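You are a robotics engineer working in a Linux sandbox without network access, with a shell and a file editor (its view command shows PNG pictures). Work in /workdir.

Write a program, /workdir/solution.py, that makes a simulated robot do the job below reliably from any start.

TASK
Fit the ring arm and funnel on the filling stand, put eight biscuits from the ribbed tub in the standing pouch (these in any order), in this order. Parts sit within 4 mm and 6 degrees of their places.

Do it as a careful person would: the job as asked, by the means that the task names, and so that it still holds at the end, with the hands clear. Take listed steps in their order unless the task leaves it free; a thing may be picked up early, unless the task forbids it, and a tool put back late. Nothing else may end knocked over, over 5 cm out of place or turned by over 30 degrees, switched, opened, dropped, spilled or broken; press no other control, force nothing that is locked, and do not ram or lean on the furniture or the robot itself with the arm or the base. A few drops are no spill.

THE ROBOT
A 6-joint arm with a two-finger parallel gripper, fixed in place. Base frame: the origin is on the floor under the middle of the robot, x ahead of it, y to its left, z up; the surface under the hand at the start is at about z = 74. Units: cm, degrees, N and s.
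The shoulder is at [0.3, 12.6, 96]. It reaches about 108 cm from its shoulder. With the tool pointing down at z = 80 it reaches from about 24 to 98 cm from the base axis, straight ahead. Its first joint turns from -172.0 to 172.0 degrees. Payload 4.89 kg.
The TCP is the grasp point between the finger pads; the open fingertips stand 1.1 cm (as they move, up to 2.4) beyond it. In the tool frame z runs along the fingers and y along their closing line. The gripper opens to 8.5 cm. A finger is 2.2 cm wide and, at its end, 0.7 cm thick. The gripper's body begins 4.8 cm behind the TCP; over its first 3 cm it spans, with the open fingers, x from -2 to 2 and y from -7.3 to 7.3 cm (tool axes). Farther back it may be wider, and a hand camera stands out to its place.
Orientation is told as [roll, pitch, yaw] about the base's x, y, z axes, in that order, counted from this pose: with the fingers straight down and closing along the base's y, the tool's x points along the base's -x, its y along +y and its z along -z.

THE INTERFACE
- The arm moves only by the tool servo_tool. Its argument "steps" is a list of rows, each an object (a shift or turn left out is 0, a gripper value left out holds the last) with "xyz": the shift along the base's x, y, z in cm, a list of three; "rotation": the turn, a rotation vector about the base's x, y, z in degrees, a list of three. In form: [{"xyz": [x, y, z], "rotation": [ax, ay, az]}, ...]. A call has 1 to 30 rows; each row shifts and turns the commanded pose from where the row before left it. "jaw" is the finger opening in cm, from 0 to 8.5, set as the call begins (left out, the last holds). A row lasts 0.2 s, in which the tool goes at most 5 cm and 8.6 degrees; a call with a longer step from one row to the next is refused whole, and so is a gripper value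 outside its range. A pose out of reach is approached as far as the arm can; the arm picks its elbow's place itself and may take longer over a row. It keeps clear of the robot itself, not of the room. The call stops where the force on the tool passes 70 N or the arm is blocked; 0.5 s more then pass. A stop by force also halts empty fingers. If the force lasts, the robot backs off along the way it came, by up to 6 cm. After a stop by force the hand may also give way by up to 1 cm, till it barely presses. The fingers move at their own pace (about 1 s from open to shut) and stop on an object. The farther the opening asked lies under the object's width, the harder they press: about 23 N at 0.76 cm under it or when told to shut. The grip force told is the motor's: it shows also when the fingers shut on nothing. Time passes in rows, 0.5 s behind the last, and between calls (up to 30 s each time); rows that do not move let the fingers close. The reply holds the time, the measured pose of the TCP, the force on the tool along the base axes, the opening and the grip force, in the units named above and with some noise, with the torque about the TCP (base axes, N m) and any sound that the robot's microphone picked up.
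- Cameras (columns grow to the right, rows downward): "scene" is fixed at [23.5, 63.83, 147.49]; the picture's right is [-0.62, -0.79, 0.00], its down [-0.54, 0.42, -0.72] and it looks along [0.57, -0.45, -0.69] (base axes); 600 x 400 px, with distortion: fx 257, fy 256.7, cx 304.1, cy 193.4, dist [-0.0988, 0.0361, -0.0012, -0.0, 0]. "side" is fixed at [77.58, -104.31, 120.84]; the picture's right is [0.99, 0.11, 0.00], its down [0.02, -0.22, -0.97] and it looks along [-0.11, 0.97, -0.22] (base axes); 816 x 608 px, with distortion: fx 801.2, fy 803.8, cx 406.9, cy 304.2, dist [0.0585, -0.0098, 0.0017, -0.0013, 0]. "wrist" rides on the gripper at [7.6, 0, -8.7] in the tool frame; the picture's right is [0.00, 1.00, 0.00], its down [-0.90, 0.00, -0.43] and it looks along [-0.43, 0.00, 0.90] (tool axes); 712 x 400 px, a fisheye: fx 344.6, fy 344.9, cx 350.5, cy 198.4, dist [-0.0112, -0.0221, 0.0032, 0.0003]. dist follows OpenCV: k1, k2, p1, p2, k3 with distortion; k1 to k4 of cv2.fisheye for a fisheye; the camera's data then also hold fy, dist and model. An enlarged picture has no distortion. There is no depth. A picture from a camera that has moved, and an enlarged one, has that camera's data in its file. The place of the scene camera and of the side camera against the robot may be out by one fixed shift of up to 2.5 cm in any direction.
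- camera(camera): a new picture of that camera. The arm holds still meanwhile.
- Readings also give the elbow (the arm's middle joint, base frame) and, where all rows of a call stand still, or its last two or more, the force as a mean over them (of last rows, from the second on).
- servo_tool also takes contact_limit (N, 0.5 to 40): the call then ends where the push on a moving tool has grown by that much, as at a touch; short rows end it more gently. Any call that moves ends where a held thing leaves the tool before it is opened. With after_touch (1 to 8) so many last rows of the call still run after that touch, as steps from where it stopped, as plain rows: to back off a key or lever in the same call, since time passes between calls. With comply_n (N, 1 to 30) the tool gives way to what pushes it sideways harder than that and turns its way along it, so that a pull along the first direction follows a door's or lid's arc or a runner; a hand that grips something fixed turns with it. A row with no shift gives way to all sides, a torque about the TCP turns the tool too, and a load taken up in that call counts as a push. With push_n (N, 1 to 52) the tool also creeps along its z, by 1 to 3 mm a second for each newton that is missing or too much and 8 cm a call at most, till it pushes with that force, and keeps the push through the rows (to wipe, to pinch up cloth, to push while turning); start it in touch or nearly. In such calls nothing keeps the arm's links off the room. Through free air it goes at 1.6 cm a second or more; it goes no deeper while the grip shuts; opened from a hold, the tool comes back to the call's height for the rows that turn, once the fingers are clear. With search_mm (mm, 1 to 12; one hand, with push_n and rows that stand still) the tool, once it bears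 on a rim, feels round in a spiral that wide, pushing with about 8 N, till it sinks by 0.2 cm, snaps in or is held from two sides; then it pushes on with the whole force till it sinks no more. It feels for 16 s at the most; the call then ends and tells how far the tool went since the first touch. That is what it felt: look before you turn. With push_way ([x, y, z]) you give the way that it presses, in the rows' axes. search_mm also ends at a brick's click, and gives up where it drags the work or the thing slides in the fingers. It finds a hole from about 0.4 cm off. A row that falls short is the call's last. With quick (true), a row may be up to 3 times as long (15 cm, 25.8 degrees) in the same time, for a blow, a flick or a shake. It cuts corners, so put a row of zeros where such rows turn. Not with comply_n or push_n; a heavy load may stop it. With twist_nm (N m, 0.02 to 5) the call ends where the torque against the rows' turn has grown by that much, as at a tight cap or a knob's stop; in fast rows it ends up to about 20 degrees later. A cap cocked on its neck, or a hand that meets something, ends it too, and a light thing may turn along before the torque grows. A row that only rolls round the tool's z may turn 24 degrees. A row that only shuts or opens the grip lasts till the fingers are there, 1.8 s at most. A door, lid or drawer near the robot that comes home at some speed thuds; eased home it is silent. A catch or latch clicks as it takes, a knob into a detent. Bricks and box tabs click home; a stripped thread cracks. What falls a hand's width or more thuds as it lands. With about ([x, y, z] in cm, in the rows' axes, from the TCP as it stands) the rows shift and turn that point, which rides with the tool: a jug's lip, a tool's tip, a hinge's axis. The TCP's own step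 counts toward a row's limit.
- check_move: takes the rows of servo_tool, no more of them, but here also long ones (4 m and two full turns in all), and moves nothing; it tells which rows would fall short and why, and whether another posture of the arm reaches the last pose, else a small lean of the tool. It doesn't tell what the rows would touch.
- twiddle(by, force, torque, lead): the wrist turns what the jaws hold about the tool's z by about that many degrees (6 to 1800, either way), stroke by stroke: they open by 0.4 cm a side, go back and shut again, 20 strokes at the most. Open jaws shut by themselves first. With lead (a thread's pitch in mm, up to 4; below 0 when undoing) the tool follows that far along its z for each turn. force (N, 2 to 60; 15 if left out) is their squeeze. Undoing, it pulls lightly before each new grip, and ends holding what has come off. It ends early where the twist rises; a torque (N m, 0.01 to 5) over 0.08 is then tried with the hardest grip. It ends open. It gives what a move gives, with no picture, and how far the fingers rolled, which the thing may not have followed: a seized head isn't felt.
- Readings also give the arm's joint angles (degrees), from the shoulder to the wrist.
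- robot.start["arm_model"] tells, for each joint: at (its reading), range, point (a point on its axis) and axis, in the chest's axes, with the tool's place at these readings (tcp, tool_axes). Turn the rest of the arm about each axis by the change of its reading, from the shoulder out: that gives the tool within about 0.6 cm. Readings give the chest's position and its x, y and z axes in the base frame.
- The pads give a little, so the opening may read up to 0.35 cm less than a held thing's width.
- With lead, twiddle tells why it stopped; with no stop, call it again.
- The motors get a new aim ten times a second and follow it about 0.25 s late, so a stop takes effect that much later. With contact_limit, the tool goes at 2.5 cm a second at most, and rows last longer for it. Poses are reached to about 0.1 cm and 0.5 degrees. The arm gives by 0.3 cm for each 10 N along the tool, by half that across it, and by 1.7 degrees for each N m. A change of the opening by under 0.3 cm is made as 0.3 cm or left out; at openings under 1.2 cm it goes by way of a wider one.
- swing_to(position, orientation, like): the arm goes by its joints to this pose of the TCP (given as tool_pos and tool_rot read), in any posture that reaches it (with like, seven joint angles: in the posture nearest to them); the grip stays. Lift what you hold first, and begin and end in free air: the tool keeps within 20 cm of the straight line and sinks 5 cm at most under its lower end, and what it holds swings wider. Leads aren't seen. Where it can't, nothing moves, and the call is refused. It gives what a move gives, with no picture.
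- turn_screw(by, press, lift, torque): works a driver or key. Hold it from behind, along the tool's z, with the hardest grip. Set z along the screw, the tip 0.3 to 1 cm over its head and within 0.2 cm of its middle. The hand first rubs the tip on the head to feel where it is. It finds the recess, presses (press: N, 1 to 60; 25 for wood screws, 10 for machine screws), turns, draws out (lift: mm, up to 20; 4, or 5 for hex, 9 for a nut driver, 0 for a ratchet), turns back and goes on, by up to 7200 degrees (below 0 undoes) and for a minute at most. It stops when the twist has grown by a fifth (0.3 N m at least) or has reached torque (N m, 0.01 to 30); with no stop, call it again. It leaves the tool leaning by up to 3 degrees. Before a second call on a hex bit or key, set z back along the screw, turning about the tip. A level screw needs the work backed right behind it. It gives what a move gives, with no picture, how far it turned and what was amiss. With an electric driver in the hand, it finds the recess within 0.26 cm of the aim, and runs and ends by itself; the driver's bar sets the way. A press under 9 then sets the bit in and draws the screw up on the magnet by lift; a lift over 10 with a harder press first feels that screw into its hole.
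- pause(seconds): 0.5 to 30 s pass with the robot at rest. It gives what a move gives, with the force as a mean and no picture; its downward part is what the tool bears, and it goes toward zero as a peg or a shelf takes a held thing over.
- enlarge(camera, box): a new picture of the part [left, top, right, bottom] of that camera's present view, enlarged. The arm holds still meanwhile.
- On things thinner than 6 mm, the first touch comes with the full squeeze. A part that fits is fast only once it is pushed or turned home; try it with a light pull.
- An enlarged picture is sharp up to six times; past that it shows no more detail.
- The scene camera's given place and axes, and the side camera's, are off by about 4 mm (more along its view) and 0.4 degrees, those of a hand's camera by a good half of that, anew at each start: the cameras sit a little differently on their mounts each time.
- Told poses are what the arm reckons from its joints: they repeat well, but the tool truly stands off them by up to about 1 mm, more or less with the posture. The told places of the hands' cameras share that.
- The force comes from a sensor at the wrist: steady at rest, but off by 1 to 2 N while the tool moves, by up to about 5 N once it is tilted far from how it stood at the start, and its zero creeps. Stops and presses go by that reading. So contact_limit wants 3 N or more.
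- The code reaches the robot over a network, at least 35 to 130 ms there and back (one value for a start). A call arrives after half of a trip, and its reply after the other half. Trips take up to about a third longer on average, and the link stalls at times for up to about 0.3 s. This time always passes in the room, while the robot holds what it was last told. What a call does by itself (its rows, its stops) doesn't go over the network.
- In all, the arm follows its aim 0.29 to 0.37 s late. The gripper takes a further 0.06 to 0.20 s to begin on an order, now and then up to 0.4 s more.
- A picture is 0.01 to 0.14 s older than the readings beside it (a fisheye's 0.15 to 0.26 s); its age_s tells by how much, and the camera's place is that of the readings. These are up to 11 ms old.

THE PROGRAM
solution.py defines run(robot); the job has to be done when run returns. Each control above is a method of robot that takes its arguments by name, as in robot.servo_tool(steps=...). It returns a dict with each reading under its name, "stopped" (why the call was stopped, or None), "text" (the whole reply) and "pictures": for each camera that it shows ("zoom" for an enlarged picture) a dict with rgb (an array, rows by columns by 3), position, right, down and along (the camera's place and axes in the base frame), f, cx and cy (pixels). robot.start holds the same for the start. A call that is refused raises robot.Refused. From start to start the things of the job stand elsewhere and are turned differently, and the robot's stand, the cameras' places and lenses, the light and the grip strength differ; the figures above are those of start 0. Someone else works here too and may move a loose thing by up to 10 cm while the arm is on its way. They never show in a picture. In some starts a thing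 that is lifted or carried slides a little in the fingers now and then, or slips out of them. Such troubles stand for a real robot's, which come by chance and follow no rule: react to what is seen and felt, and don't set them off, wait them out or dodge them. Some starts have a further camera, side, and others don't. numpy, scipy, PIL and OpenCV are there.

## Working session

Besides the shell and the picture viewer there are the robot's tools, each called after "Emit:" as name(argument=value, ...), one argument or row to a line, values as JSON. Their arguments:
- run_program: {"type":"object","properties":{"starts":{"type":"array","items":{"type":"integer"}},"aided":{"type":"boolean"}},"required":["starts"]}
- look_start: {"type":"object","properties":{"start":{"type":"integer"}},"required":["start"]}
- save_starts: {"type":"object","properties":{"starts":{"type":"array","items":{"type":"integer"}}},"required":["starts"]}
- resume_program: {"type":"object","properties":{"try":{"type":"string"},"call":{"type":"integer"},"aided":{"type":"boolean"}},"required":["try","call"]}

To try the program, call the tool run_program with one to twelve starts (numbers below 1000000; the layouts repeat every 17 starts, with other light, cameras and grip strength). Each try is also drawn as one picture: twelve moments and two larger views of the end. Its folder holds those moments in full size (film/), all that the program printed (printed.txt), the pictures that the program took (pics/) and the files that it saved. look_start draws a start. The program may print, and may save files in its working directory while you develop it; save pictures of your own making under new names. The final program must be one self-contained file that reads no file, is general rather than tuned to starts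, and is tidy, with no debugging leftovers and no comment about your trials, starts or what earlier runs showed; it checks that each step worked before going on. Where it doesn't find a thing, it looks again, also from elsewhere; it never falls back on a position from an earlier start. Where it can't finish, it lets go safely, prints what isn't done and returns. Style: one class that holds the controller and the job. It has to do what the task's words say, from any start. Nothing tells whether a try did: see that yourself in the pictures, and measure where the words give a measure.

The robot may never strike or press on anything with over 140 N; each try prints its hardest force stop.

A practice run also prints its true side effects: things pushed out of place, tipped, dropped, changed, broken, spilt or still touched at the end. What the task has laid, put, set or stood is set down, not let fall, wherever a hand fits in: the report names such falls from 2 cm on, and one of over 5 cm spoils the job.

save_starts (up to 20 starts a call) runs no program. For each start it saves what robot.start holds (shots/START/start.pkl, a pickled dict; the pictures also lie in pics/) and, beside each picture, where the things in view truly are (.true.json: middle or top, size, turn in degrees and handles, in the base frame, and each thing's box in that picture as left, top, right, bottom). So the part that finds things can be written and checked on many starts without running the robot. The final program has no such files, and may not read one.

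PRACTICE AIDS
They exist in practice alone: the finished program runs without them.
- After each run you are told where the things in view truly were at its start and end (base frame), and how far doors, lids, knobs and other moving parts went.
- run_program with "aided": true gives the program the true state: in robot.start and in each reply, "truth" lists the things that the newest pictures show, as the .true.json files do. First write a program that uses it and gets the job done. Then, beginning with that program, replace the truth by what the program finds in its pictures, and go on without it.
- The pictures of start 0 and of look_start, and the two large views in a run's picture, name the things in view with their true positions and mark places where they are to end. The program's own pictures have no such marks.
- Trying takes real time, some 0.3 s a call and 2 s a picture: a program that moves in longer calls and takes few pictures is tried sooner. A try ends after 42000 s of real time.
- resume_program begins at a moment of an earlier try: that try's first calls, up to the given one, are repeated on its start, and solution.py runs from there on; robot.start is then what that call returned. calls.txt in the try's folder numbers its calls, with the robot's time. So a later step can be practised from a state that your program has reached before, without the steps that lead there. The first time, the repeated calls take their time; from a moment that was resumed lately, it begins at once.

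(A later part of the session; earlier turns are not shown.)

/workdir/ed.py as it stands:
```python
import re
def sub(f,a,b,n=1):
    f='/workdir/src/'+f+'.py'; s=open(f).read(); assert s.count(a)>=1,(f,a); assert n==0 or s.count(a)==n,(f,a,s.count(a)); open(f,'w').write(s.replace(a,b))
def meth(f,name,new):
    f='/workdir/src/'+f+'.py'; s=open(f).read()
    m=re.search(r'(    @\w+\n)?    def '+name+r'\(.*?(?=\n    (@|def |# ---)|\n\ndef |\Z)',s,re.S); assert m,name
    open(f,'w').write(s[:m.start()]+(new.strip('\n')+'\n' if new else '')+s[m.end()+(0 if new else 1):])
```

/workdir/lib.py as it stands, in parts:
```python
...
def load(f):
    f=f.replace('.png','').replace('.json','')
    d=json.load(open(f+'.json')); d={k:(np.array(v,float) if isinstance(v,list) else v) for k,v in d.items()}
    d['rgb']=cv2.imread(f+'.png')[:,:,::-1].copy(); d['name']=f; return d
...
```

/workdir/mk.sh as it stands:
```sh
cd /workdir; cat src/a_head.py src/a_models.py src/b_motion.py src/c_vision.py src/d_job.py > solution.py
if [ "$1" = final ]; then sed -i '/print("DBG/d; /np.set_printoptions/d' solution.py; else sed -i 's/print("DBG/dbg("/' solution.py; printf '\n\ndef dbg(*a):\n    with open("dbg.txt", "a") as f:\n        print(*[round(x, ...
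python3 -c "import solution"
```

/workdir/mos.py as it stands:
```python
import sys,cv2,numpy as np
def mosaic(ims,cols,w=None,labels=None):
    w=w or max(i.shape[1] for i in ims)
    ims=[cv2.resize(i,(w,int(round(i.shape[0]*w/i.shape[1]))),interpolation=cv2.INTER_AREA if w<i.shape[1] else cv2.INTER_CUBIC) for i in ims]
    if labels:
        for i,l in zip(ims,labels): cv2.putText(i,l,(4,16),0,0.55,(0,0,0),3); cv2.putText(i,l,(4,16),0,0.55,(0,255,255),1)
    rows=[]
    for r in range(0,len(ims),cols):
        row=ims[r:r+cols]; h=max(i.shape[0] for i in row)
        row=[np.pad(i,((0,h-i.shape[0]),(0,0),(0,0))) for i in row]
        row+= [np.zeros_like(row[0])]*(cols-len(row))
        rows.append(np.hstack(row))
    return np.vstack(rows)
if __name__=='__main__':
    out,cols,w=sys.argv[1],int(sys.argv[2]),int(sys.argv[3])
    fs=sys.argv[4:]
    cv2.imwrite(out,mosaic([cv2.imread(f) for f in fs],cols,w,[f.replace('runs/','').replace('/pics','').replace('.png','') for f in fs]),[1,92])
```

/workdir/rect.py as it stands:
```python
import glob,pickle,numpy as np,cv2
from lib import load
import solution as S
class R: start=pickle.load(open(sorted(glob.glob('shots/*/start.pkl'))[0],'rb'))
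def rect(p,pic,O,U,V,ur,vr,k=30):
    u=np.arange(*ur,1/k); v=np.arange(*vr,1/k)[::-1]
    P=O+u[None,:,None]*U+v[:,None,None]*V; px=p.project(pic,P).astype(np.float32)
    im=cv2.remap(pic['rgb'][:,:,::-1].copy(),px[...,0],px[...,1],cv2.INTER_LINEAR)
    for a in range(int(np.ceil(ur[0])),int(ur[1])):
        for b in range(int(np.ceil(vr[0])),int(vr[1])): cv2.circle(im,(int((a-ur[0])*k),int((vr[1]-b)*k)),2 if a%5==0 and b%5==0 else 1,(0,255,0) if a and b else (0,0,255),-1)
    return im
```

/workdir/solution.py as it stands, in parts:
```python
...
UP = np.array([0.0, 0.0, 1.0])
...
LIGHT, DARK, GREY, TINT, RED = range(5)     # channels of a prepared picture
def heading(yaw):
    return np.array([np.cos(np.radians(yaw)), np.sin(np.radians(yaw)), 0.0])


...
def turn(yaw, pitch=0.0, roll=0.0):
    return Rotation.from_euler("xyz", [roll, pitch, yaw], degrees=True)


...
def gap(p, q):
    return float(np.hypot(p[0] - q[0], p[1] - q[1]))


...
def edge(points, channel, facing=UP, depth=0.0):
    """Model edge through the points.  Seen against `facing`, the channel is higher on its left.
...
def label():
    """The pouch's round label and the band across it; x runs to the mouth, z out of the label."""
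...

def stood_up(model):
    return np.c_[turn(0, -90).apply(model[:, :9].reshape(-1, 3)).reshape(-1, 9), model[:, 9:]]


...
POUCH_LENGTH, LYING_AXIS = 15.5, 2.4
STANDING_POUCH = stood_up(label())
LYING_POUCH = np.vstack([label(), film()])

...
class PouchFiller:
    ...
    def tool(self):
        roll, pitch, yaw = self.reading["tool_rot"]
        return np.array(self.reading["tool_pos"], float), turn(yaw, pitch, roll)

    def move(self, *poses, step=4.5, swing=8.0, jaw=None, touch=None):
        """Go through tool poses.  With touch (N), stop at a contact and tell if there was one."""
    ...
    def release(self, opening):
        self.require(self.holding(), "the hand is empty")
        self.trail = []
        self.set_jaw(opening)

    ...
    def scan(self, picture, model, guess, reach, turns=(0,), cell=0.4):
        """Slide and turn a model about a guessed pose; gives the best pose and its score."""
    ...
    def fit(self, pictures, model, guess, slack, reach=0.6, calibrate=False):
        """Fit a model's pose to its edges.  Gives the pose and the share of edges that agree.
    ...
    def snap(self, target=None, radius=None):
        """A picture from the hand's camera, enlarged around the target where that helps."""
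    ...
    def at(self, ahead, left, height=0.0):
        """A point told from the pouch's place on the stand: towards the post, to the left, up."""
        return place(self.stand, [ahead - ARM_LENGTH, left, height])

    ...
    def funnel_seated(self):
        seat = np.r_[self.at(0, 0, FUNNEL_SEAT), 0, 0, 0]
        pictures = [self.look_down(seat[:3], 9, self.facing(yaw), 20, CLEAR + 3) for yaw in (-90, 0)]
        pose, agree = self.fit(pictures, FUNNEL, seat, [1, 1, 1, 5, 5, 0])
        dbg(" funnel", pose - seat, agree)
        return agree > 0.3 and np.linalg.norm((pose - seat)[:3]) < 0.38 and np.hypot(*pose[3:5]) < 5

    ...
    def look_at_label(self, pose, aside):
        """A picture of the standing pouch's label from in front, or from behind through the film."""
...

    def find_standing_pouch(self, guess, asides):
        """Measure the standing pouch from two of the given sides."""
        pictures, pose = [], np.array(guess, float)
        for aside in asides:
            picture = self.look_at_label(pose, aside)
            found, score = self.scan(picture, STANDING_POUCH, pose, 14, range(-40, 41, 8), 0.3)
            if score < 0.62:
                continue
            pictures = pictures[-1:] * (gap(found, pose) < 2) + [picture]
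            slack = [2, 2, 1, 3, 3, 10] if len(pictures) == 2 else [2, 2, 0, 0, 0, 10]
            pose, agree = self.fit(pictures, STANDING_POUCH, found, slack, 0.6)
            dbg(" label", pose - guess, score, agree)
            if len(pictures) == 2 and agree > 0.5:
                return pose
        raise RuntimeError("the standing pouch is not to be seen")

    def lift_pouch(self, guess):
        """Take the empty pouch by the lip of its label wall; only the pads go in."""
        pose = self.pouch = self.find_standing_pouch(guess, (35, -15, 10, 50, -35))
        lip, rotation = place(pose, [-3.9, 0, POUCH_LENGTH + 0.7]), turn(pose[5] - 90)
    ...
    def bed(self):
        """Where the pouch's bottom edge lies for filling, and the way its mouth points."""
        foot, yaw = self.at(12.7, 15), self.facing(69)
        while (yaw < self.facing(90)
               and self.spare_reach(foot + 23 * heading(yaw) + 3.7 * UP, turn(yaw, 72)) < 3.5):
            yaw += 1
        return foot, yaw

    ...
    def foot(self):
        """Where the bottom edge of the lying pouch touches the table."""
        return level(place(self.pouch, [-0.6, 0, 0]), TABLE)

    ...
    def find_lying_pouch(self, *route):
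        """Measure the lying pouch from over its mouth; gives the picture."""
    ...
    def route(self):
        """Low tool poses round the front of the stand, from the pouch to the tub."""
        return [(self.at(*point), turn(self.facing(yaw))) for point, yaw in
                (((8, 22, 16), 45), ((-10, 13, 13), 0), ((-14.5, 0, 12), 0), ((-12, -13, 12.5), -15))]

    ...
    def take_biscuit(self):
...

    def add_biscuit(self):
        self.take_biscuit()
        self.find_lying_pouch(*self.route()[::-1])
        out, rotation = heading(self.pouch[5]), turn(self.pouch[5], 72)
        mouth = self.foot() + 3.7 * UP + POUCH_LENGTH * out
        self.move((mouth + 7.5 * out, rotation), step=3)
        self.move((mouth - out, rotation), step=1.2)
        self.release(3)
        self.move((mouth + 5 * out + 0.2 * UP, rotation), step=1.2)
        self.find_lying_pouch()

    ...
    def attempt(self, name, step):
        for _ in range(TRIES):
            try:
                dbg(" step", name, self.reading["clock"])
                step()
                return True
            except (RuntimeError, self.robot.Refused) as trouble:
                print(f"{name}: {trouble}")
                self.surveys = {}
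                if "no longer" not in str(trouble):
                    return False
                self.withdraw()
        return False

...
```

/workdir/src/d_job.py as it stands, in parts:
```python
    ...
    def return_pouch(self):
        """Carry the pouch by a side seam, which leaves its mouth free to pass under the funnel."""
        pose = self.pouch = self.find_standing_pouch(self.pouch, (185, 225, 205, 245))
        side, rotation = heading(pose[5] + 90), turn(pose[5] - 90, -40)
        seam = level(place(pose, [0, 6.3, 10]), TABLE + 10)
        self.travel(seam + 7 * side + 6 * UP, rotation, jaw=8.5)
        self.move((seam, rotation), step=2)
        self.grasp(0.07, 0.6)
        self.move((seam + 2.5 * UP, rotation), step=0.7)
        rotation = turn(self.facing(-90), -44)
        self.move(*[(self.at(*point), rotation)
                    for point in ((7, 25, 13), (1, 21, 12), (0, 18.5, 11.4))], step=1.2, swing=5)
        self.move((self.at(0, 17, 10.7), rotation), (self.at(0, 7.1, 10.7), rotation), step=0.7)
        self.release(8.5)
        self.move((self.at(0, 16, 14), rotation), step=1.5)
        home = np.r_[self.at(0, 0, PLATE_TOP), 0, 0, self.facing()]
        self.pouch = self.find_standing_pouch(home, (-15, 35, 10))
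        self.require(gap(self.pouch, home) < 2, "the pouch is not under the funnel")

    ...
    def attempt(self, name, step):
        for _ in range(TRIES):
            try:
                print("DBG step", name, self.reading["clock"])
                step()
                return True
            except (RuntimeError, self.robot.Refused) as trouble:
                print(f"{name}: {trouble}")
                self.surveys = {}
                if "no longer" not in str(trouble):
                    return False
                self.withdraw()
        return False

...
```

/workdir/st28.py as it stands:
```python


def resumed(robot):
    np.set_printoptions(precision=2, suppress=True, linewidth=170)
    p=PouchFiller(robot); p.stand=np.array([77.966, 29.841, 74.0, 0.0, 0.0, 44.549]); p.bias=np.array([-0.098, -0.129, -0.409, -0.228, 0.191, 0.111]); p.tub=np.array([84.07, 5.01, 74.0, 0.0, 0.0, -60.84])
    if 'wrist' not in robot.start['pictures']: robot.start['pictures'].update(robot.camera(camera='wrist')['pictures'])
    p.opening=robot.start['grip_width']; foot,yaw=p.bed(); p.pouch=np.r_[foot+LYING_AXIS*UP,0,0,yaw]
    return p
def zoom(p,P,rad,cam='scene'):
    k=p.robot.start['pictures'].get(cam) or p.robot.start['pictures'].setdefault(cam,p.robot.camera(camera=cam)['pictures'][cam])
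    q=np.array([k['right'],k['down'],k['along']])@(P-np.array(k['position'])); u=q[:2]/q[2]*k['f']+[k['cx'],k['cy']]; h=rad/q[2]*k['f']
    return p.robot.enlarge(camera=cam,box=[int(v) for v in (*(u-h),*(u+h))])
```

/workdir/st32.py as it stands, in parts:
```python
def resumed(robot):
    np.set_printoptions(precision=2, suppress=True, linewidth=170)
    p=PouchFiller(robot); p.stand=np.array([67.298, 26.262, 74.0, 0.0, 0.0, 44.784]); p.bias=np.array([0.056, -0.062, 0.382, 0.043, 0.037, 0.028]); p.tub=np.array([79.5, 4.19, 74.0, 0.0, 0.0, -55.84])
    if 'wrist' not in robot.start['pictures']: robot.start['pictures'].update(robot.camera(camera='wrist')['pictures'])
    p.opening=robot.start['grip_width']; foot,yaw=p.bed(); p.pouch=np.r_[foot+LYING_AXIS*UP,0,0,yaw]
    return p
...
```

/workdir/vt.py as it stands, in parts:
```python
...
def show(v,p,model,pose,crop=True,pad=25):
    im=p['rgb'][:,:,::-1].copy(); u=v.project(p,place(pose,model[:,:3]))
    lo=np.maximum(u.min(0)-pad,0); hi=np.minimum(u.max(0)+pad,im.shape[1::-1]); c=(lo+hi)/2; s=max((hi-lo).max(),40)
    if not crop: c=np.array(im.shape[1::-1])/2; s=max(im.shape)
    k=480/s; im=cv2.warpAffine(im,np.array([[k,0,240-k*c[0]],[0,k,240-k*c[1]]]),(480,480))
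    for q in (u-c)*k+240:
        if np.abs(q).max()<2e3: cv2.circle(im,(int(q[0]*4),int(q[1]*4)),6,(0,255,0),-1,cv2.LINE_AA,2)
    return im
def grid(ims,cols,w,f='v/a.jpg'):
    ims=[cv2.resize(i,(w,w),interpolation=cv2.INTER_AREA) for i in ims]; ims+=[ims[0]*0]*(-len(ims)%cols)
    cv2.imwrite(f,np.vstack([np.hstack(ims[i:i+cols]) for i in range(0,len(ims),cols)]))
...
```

View /workdir/v/a.jpg

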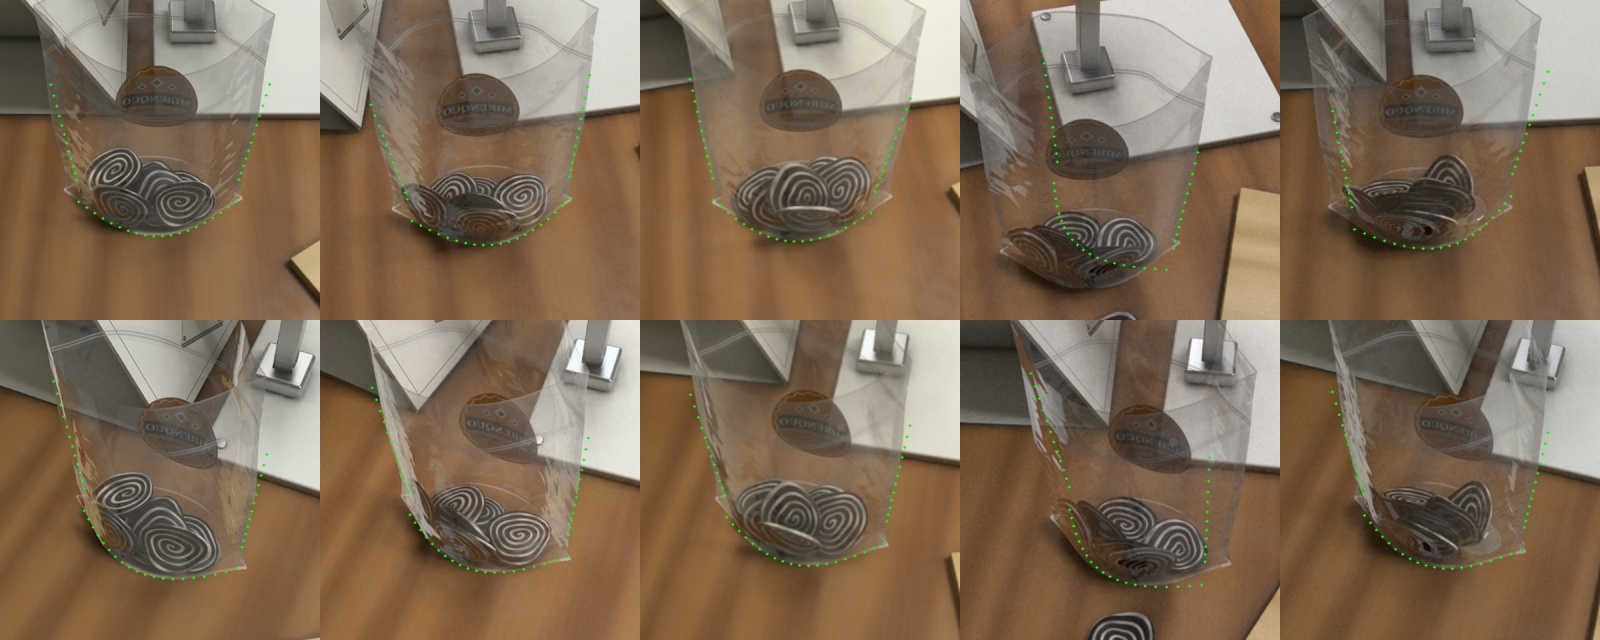

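```bash
cd /workdir && cat > t6.py <<'E'
from rect import *
from solution import *
from vt import show,grid,dims
def outline():
    z,y=np.linspace(2,11,12),np.linspace(-5.8,5.8,20)
    seam=np.c_[0*z,6.1+0*z,z]
    return np.vstack([edge(seam,GREY,heading(0)),edge(seam[::-1]*[1,-1,1],GREY,heading(0)),edge(np.c_[3.35*np.cos(y/4.1),y,0*y],GREY)])
I=[];sets=[]
M=np.vstack([outline(),STANDING_POUCH[:30]])
for s in (28,30,32,33,35):
    exec(open(f'st{s}.py').read()); p=resumed(R); foot,yaw=p.bed(); g=np.r_[foot+2.1*heading(yaw),0,0,yaw]
    P=[load(f) for f in sorted(glob.glob(f'runs/027_start{s}/pics/*.png'))[-4:]]
    for pic in (P[0],P[2]):
        f,sc=p.scan(pic,M,g,12,range(-40,41,4),0.3); q,ag=p.fit([pic],M,f,[2,2,0,0,0,10]); print(s,turn(-yaw).apply((q-g)[:3]),(q-g)[3:],round(sc,2),round(ag,2))
    q,ag=p.fit([P[0],P[2]],M,f,[2,2,0,3,3,10]); print(s,'both',turn(-yaw).apply((q-g)[:3]),(q-g)[3:],round(ag,2)); I+=[show(p,pic,M,q,pad=70) for pic in (P[0],P[2])]
grid(I[::2]+I[1::2],5,320)
E
python3 t6.py
```

```text
28 [-0.52  0.28  0.  ] [0.   0.   1.49] 0.66 0.73
28 [-0.56  0.3   0.  ] [0.   0.   1.71] 0.58 0.73
28 both [-0.52  0.29  0.  ] [-0.11 -0.53  1.91] 0.71
30 [-0.8   0.18  0.  ] [0.   0.   8.52] 0.68 0.77
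30 [-0.83  0.13  0.  ] [0.   0.   8.43] 0.56 0.65
30 both [-0.81  0.13  0.  ] [-0.21 -0.11  8.28] 0.71
32 [-0.35  0.4   0.  ] [0.   0.   8.54] 0.63 0.69
32 [-0.33  0.34  0.  ] [0.   0.   6.86] 0.63 0.66
32 both [-0.31  0.34  0.  ] [-0.08 -0.92  7.34] 0.69
33 [-0.56  0.33  0.  ] [0.   0.   8.13] 0.62 0.7
33 [-0.59  0.34  0.  ] [0.   0.   8.55] 0.54 0.65
33 both [-0.6   0.34  0.  ] [0.12 0.67 8.24] 0.72
35 [-0.72  0.31  0.  ] [0.   0.   4.47] 0.64 0.72
35 [-0.69  0.28  0.  ] [0.   0.   3.83] 0.57 0.66
35 both [-0.63  0.31  0.  ] [ 0.25 -1.5   4.13] 0.73
```

```bash
cd /workdir && python3 - <<'E'
from ed import *
sub('a_head','''def stood_up(model):''','''def outline():
    """The seams and the bottom edge of the standing pouch, from the side that has no label."""
    z, y = np.linspace(2, 11, 12), np.linspace(-5.8, 5.8, 20)
    seam = np.c_[0 * z, 6.1 + 0 * z, z]
    return np.vstack([edge(seam, GREY, heading(0)), edge(seam[::-1] * [1, -1, 1], GREY, heading(0)),
                      edge(np.c_[3.35 * np.cos(y / 4.1), y, 0 * y], GREY)])


def stood_up(model):''')
sub('a_models','''STANDING_POUCH = stood_up(label())
''','''POUCH_FRONT = stood_up(label())
POUCH_BACK = np.vstack([outline(), POUCH_FRONT[POUCH_FRONT[:, 9] == TINT]])
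''')
meth('d_job','find_standing_pouch','''
    def find_standing_pouch(self, guess, asides):
        """Measure the standing pouch from two of the given sides."""
        model, enough = (POUCH_BACK, 0.45) if asides[0] > 90 else (POUCH_FRONT, 0.62)
        pictures, pose = [], np.array(guess, float)
        for aside in asides:
            picture = self.look_at_label(pose, aside)
            found, score = self.scan(picture, model, pose, 14, range(-40, 41, 8), 0.3)
            print("DBG score", score)
            if score < enough:
                continue
            pictures = pictures[-1:] * (gap(found, pose) < 2) + [picture]
            slack = [2, 2, 1, 3, 3, 10] if len(pictures) == 2 else [2, 2, 0, 0, 0, 10]
            pose, agree = self.fit(pictures, model, found, slack, 0.6)
            print("DBG label", pose - guess, score, agree)
            if len(pictures) == 2 and agree > 0.5:
                return pose
        raise RuntimeError("the standing pouch is not to be seen")
''')
meth('d_job','add_biscuit','''
    def at_mouth(self, out, height, pitch, roll):
        yaw = self.pouch[5]
        position = self.foot() + (POUCH_LENGTH + out) * heading(yaw) + height * UP
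        return position, turn(yaw, pitch) * turn(-roll)

    def add_biscuit(self):
        """The biscuit goes in flat, clear of both lips, and is turned on edge to leave the pads."""
        self.take_biscuit()
        self.find_lying_pouch(*self.route()[::-1])
        self.move(self.at_mouth(8, 6.7, 63, 90), step=3)
        self.move(self.at_mouth(1.2, 3.5, 63, 90), self.at_mouth(0, 3.3, 72, 35), step=1.2)
        self.release(1.8)
        self.move(self.at_mouth(6, 3.5, 72, 35), step=1.2)
        self.find_lying_pouch()
''')
sub('d_job','''                print("DBG step", name, self.reading["clock"])
''','''                print("DBG step", name, self.reading["clock"])
                print("DBG state", {k: np.round(getattr(self, k), 3).tolist() for k in ("stand", "bias", "tub", "pouch", "slots", "opening") if getattr(self, k) is not None})
''')
sub('d_job','''                print(f"{name}: {trouble}")
''','''                print(f"{name}: {trouble}")
                print("DBG trouble", trouble, self.reading["clock"], self.tool[0], self.reading["grip_width"], self.reading["finger_force"], self.reading.get("heard"), bool(self.snap()))
''')
E
sh mk.sh; cat st28.py >> solution.py; cat >> solution.py <<'E'
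def run(robot):
    p=resumed(robot); foot,yaw=p.bed(); p.pouch=np.r_[foot+2.1*heading(yaw),0,0,yaw]
    p.attempt('return',p.return_pouch); zoom(p,p.at(0,0,12),17); zoom(p,p.at(0,0,12),17,'side') if 'side' in robot.start['pictures'] else 0
    print(p.funnel_seated())
E
```

```text
Traceback (most recent call last):
  File "<stdin>", line 2, in <module>
  File "/workdir/ed.py", line 3, in sub
    f='/workdir/src/'+f+'.py'; s=open(f).read(); assert s.count(a)>=1,(f,a); assert n==0 or s.count(a)==n,(f,a,s.count(a)); open(f,'w').write(s.replace(a,b))
                                                        ^^^^^^^^^^^^^
AssertionError: ('/workdir/src/a_head.py', 'def stood_up(model):')
```

Emit:
resume_program(
  try="027_start28",
  call=308,
)

```text
start 28: the program ran to its end; ended at 648 s after 22 calls; force stops 0; side effects: fill pouch was pushed out of place; picture: runs/031_start28/film.png
truly, at the start (base frame, cm): ring arm middle [50.3, 33.8, 76.4], turned -13.0 degrees; wide funnel middle [65.3, 50.9, 78.3], turned -144.0 degrees; biscuit middle [83.8, 9.1, 76.3], turned -69.0 degrees; standing pouch middle [71.4, 23.3, 82.0]; biscuit middle [87.7, 10.4, 76.4], turned -59.0 degrees; biscuit middle [84.0, 0.8, 76.3], turned -59.0 degrees; biscuit middle [90.6, 5.3, 76.3], turned -70.0 degrees; biscuit middle [77.3, 4.6, 76.3], turned -59.0 degrees; biscuit middle [80.2, -0.6, 76.3], turned -70.0 degrees; biscuit middle [87.5, 2.8, 76.3], turned -59.0 degrees; biscuit middle [80.8, 6.4, 76.4], turned -59.0 degrees; ring rest middle [50.3, 33.6, 75.0], turned -13.0 degrees
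truly, at the end (base frame, cm): ring arm middle [73.3, 25.1, 95.2], turned -45.0 degrees; wide funnel middle [71.5, 23.3, 95.1], turned -145.0 degrees; biscuit middle [70.5, 45.6, 75.1], turned 31.0 degrees; standing pouch middle [68.7, 44.0, 81.2]; biscuit middle [70.4, 45.0, 74.3], turned -80.0 degrees; biscuit middle [66.9, 42.6, 74.4], turned -154.0 degrees; biscuit middle [65.9, 44.0, 76.1], turned 60.0 degrees; biscuit middle [67.4, 44.5, 75.6], turned -85.0 degrees; biscuit middle [71.0, 45.6, 76.1], turned 97.0 degrees; biscuit middle [68.3, 44.5, 75.3], turned -32.0 degrees; biscuit middle [68.6, 47.2, 76.1], turned -39.0 degrees; leaflet middle [97.0, 32.0, 87.3], turned -46.0 degrees; ribbed tub middle [84.3, 4.9, 75.1], turned -60.0 degrees; ring rest middle [50.3, 33.6, 75.0], turned -13.0 degrees
truly, parts that move: light switch rocker turns from -7 (shut) to 7 (open) degrees: 7 at the start, 7 to 7 on the way, 7 at the end
return: the standing pouch is not to be seen
True
```

```bash
cd /workdir && python3 - <<'E' && sh mk.sh && cat st28.py >> solution.py && cat >> solution.py <<'E2'
from ed import *
sub('a_models','''def stood_up(model):''','''def outline():
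    """The seams and the bottom edge of the standing pouch, from the side that has no label."""
    z, y = np.linspace(2, 11, 12), np.linspace(-5.8, 5.8, 20)
    seam = np.c_[0 * z, 6.1 + 0 * z, z]
    return np.vstack([edge(seam, GREY, heading(0)), edge(seam[::-1] * [1, -1, 1], GREY, heading(0)),
                      edge(np.c_[3.35 * np.cos(y / 4.1), y, 0 * y], GREY)])


def stood_up(model):''')
sub('a_models','''STANDING_POUCH = stood_up(label())
''','''POUCH_FRONT = stood_up(label())
POUCH_BACK = np.vstack([outline(), POUCH_FRONT[POUCH_FRONT[:, 9] == TINT]])
''')
meth('d_job','find_standing_pouch','''
    def find_standing_pouch(self, guess, asides):
        """Measure the standing pouch from two of the given sides."""
        model, enough = (POUCH_BACK, 0.45) if asides[0] > 90 else (POUCH_FRONT, 0.62)
        pictures, pose = [], np.array(guess, float)
        for aside in asides:
            picture = self.look_at_label(pose, aside)
            found, score = self.scan(picture, model, pose, 14, range(-40, 41, 8), 0.3)
            print("DBG score", score)
            if score < enough:
                continue
            pictures = pictures[-1:] * (gap(found, pose) < 2) + [picture]
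            slack = [2, 2, 1, 3, 3, 10] if len(pictures) == 2 else [2, 2, 0, 0, 0, 10]
            pose, agree = self.fit(pictures, model, found, slack, 0.6)
            print("DBG label", pose - guess, score, agree)
            if len(pictures) == 2 and agree > 0.5:
                return pose
        raise RuntimeError("the standing pouch is not to be seen")
''')
meth('d_job','add_biscuit','''
    def at_mouth(self, out, height, pitch, roll):
        yaw = self.pouch[5]
        position = self.foot() + (POUCH_LENGTH + out) * heading(yaw) + height * UP
        return position, turn(yaw, pitch) * turn(-roll)

    def add_biscuit(self):
        """The biscuit goes in flat, clear of both lips, and is turned on edge to leave the pads."""
        self.take_biscuit()
        self.find_lying_pouch(*self.route()[::-1])
        self.move(self.at_mouth(8, 6.7, 63, 90), step=3)
        self.move(self.at_mouth(1.2, 3.5, 63, 90), self.at_mouth(0, 3.3, 72, 35), step=1.2)
        self.release(1.8)
        self.move(self.at_mouth(6, 3.5, 72, 35), step=1.2)
        self.find_lying_pouch()
''')
sub('d_job','''                print("DBG step", name, self.reading["clock"])
''','''                print("DBG step", name, self.reading["clock"])
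                print("DBG state", {k: np.round(getattr(self, k), 3).tolist() for k in ("stand", "bias", "tub", "pouch", "slots", "opening") if getattr(self, k) is not None})
''')
sub('d_job','''                print(f"{name}: {trouble}")
''','''                print(f"{name}: {trouble}")
                print("DBG trouble", trouble, self.reading["clock"], self.tool[0], self.reading["grip_width"], self.reading["finger_force"], self.reading.get("heard"), bool(self.snap()))
''')
E
def run(robot):
    p=resumed(robot); foot,yaw=p.bed(); p.pouch=np.r_[foot+2.1*heading(yaw),0,0,yaw]
    p.attempt('return',p.return_pouch); zoom(p,p.at(0,0,12),17); zoom(p,p.at(0,0,12),17,'side') if 'side' in robot.start['pictures'] else 0
    print(p.funnel_seated())
E2
grep -c POUCH_BACK solution.py
```

```text
2
```

Emit:
resume_program(
  try="027_start28",
  call=308,
)

```text
start 28: the program ran to its end; ended at 671 s after 29 calls; force stops 0; side effects: none; picture: runs/032_start28/film.png
truly, at the start (base frame, cm): ring arm middle [50.3, 33.8, 76.4], turned -13.0 degrees; wide funnel middle [65.3, 50.9, 78.3], turned -144.0 degrees; biscuit middle [83.8, 9.1, 76.3], turned -69.0 degrees; standing pouch middle [71.4, 23.3, 82.0]; biscuit middle [87.7, 10.4, 76.4], turned -59.0 degrees; biscuit middle [84.0, 0.8, 76.3], turned -59.0 degrees; biscuit middle [90.6, 5.3, 76.3], turned -70.0 degrees; biscuit middle [77.3, 4.6, 76.3], turned -59.0 degrees; biscuit middle [80.2, -0.6, 76.3], turned -70.0 degrees; biscuit middle [87.5, 2.8, 76.3], turned -59.0 degrees; biscuit middle [80.8, 6.4, 76.4], turned -59.0 degrees; ring rest middle [50.3, 33.6, 75.0], turned -13.0 degrees
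truly, at the end (base frame, cm): ring arm middle [73.3, 25.1, 95.2], turned -45.0 degrees; wide funnel middle [71.5, 23.3, 95.1], turned -145.0 degrees; biscuit middle [72.7, 21.6, 75.9], turned -56.0 degrees; standing pouch middle [71.1, 23.5, 82.1]; biscuit middle [72.1, 21.7, 75.2], turned -164.0 degrees; biscuit middle [69.1, 24.7, 75.3], turned 120.0 degrees; biscuit middle [68.9, 26.0, 76.3], turned -74.0 degrees; biscuit middle [71.1, 24.9, 76.3], turned -166.0 degrees; biscuit middle [72.6, 21.2, 76.8], turned 3.0 degrees; biscuit middle [71.3, 23.9, 76.0], turned -117.0 degrees; biscuit middle [74.0, 23.5, 77.0], turned -151.0 degrees; leaflet middle [97.0, 32.0, 87.3], turned -46.0 degrees; ribbed tub middle [84.3, 4.9, 75.1], turned -60.0 degrees; ring rest middle [50.3, 33.6, 75.0], turned -13.0 degrees
truly, parts that move: light switch rocker turns from -7 (shut) to 7 (open) degrees: 7 at the start, 7 to 7 on the way, 7 at the end
True
```

```bash
cd /workdir && grep -v state runs/032_start28/dbg.txt; python3 mos.py v/a.jpg 3 450 $(ls runs/032_start28/pics/*zoom.png | tail -5 | head -3); sh mk.sh
```

```text
 step return 613.8
 score 0.64
 label [ 0.12 -0.61  0.    0.    0.    1.41] 0.64 0.73
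 score 0.46
 label [ 0.05 -0.58  0.15 -0.02  0.69  2.27] 0.46 0.69
 grasp 0.15 20.7
 score 0.95
 label [  0.9    0.64   0.     0.     0.   -11.44] 0.95 0.76
 score 0.91
 label [  0.37  -0.03  -0.09  -1.39   5.45 -13.79] 0.91 0.77
 funnel [ 0.07 -0.14 -0.13  0.65 -0.52  0.  ] 0.67
```

View /workdir/v/a.jpg

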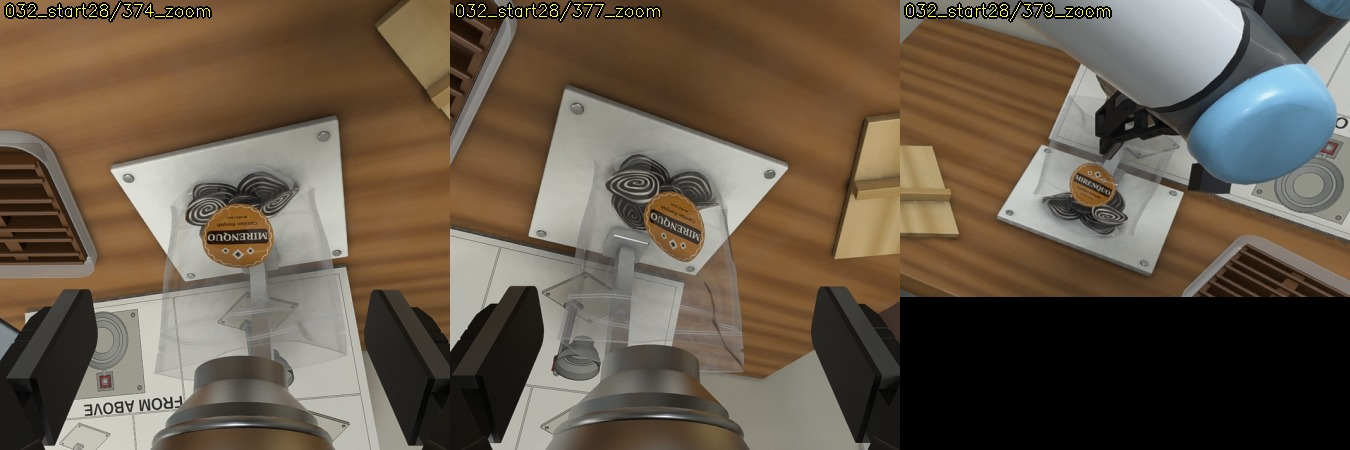

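```bash
cd /workdir && python3 - <<'E' && sh mk.sh
from ed import *
sub('d_job','(185, 225, 205, 245)','(185, 205, 170, 225)')
E
```

```text
(no output)
```

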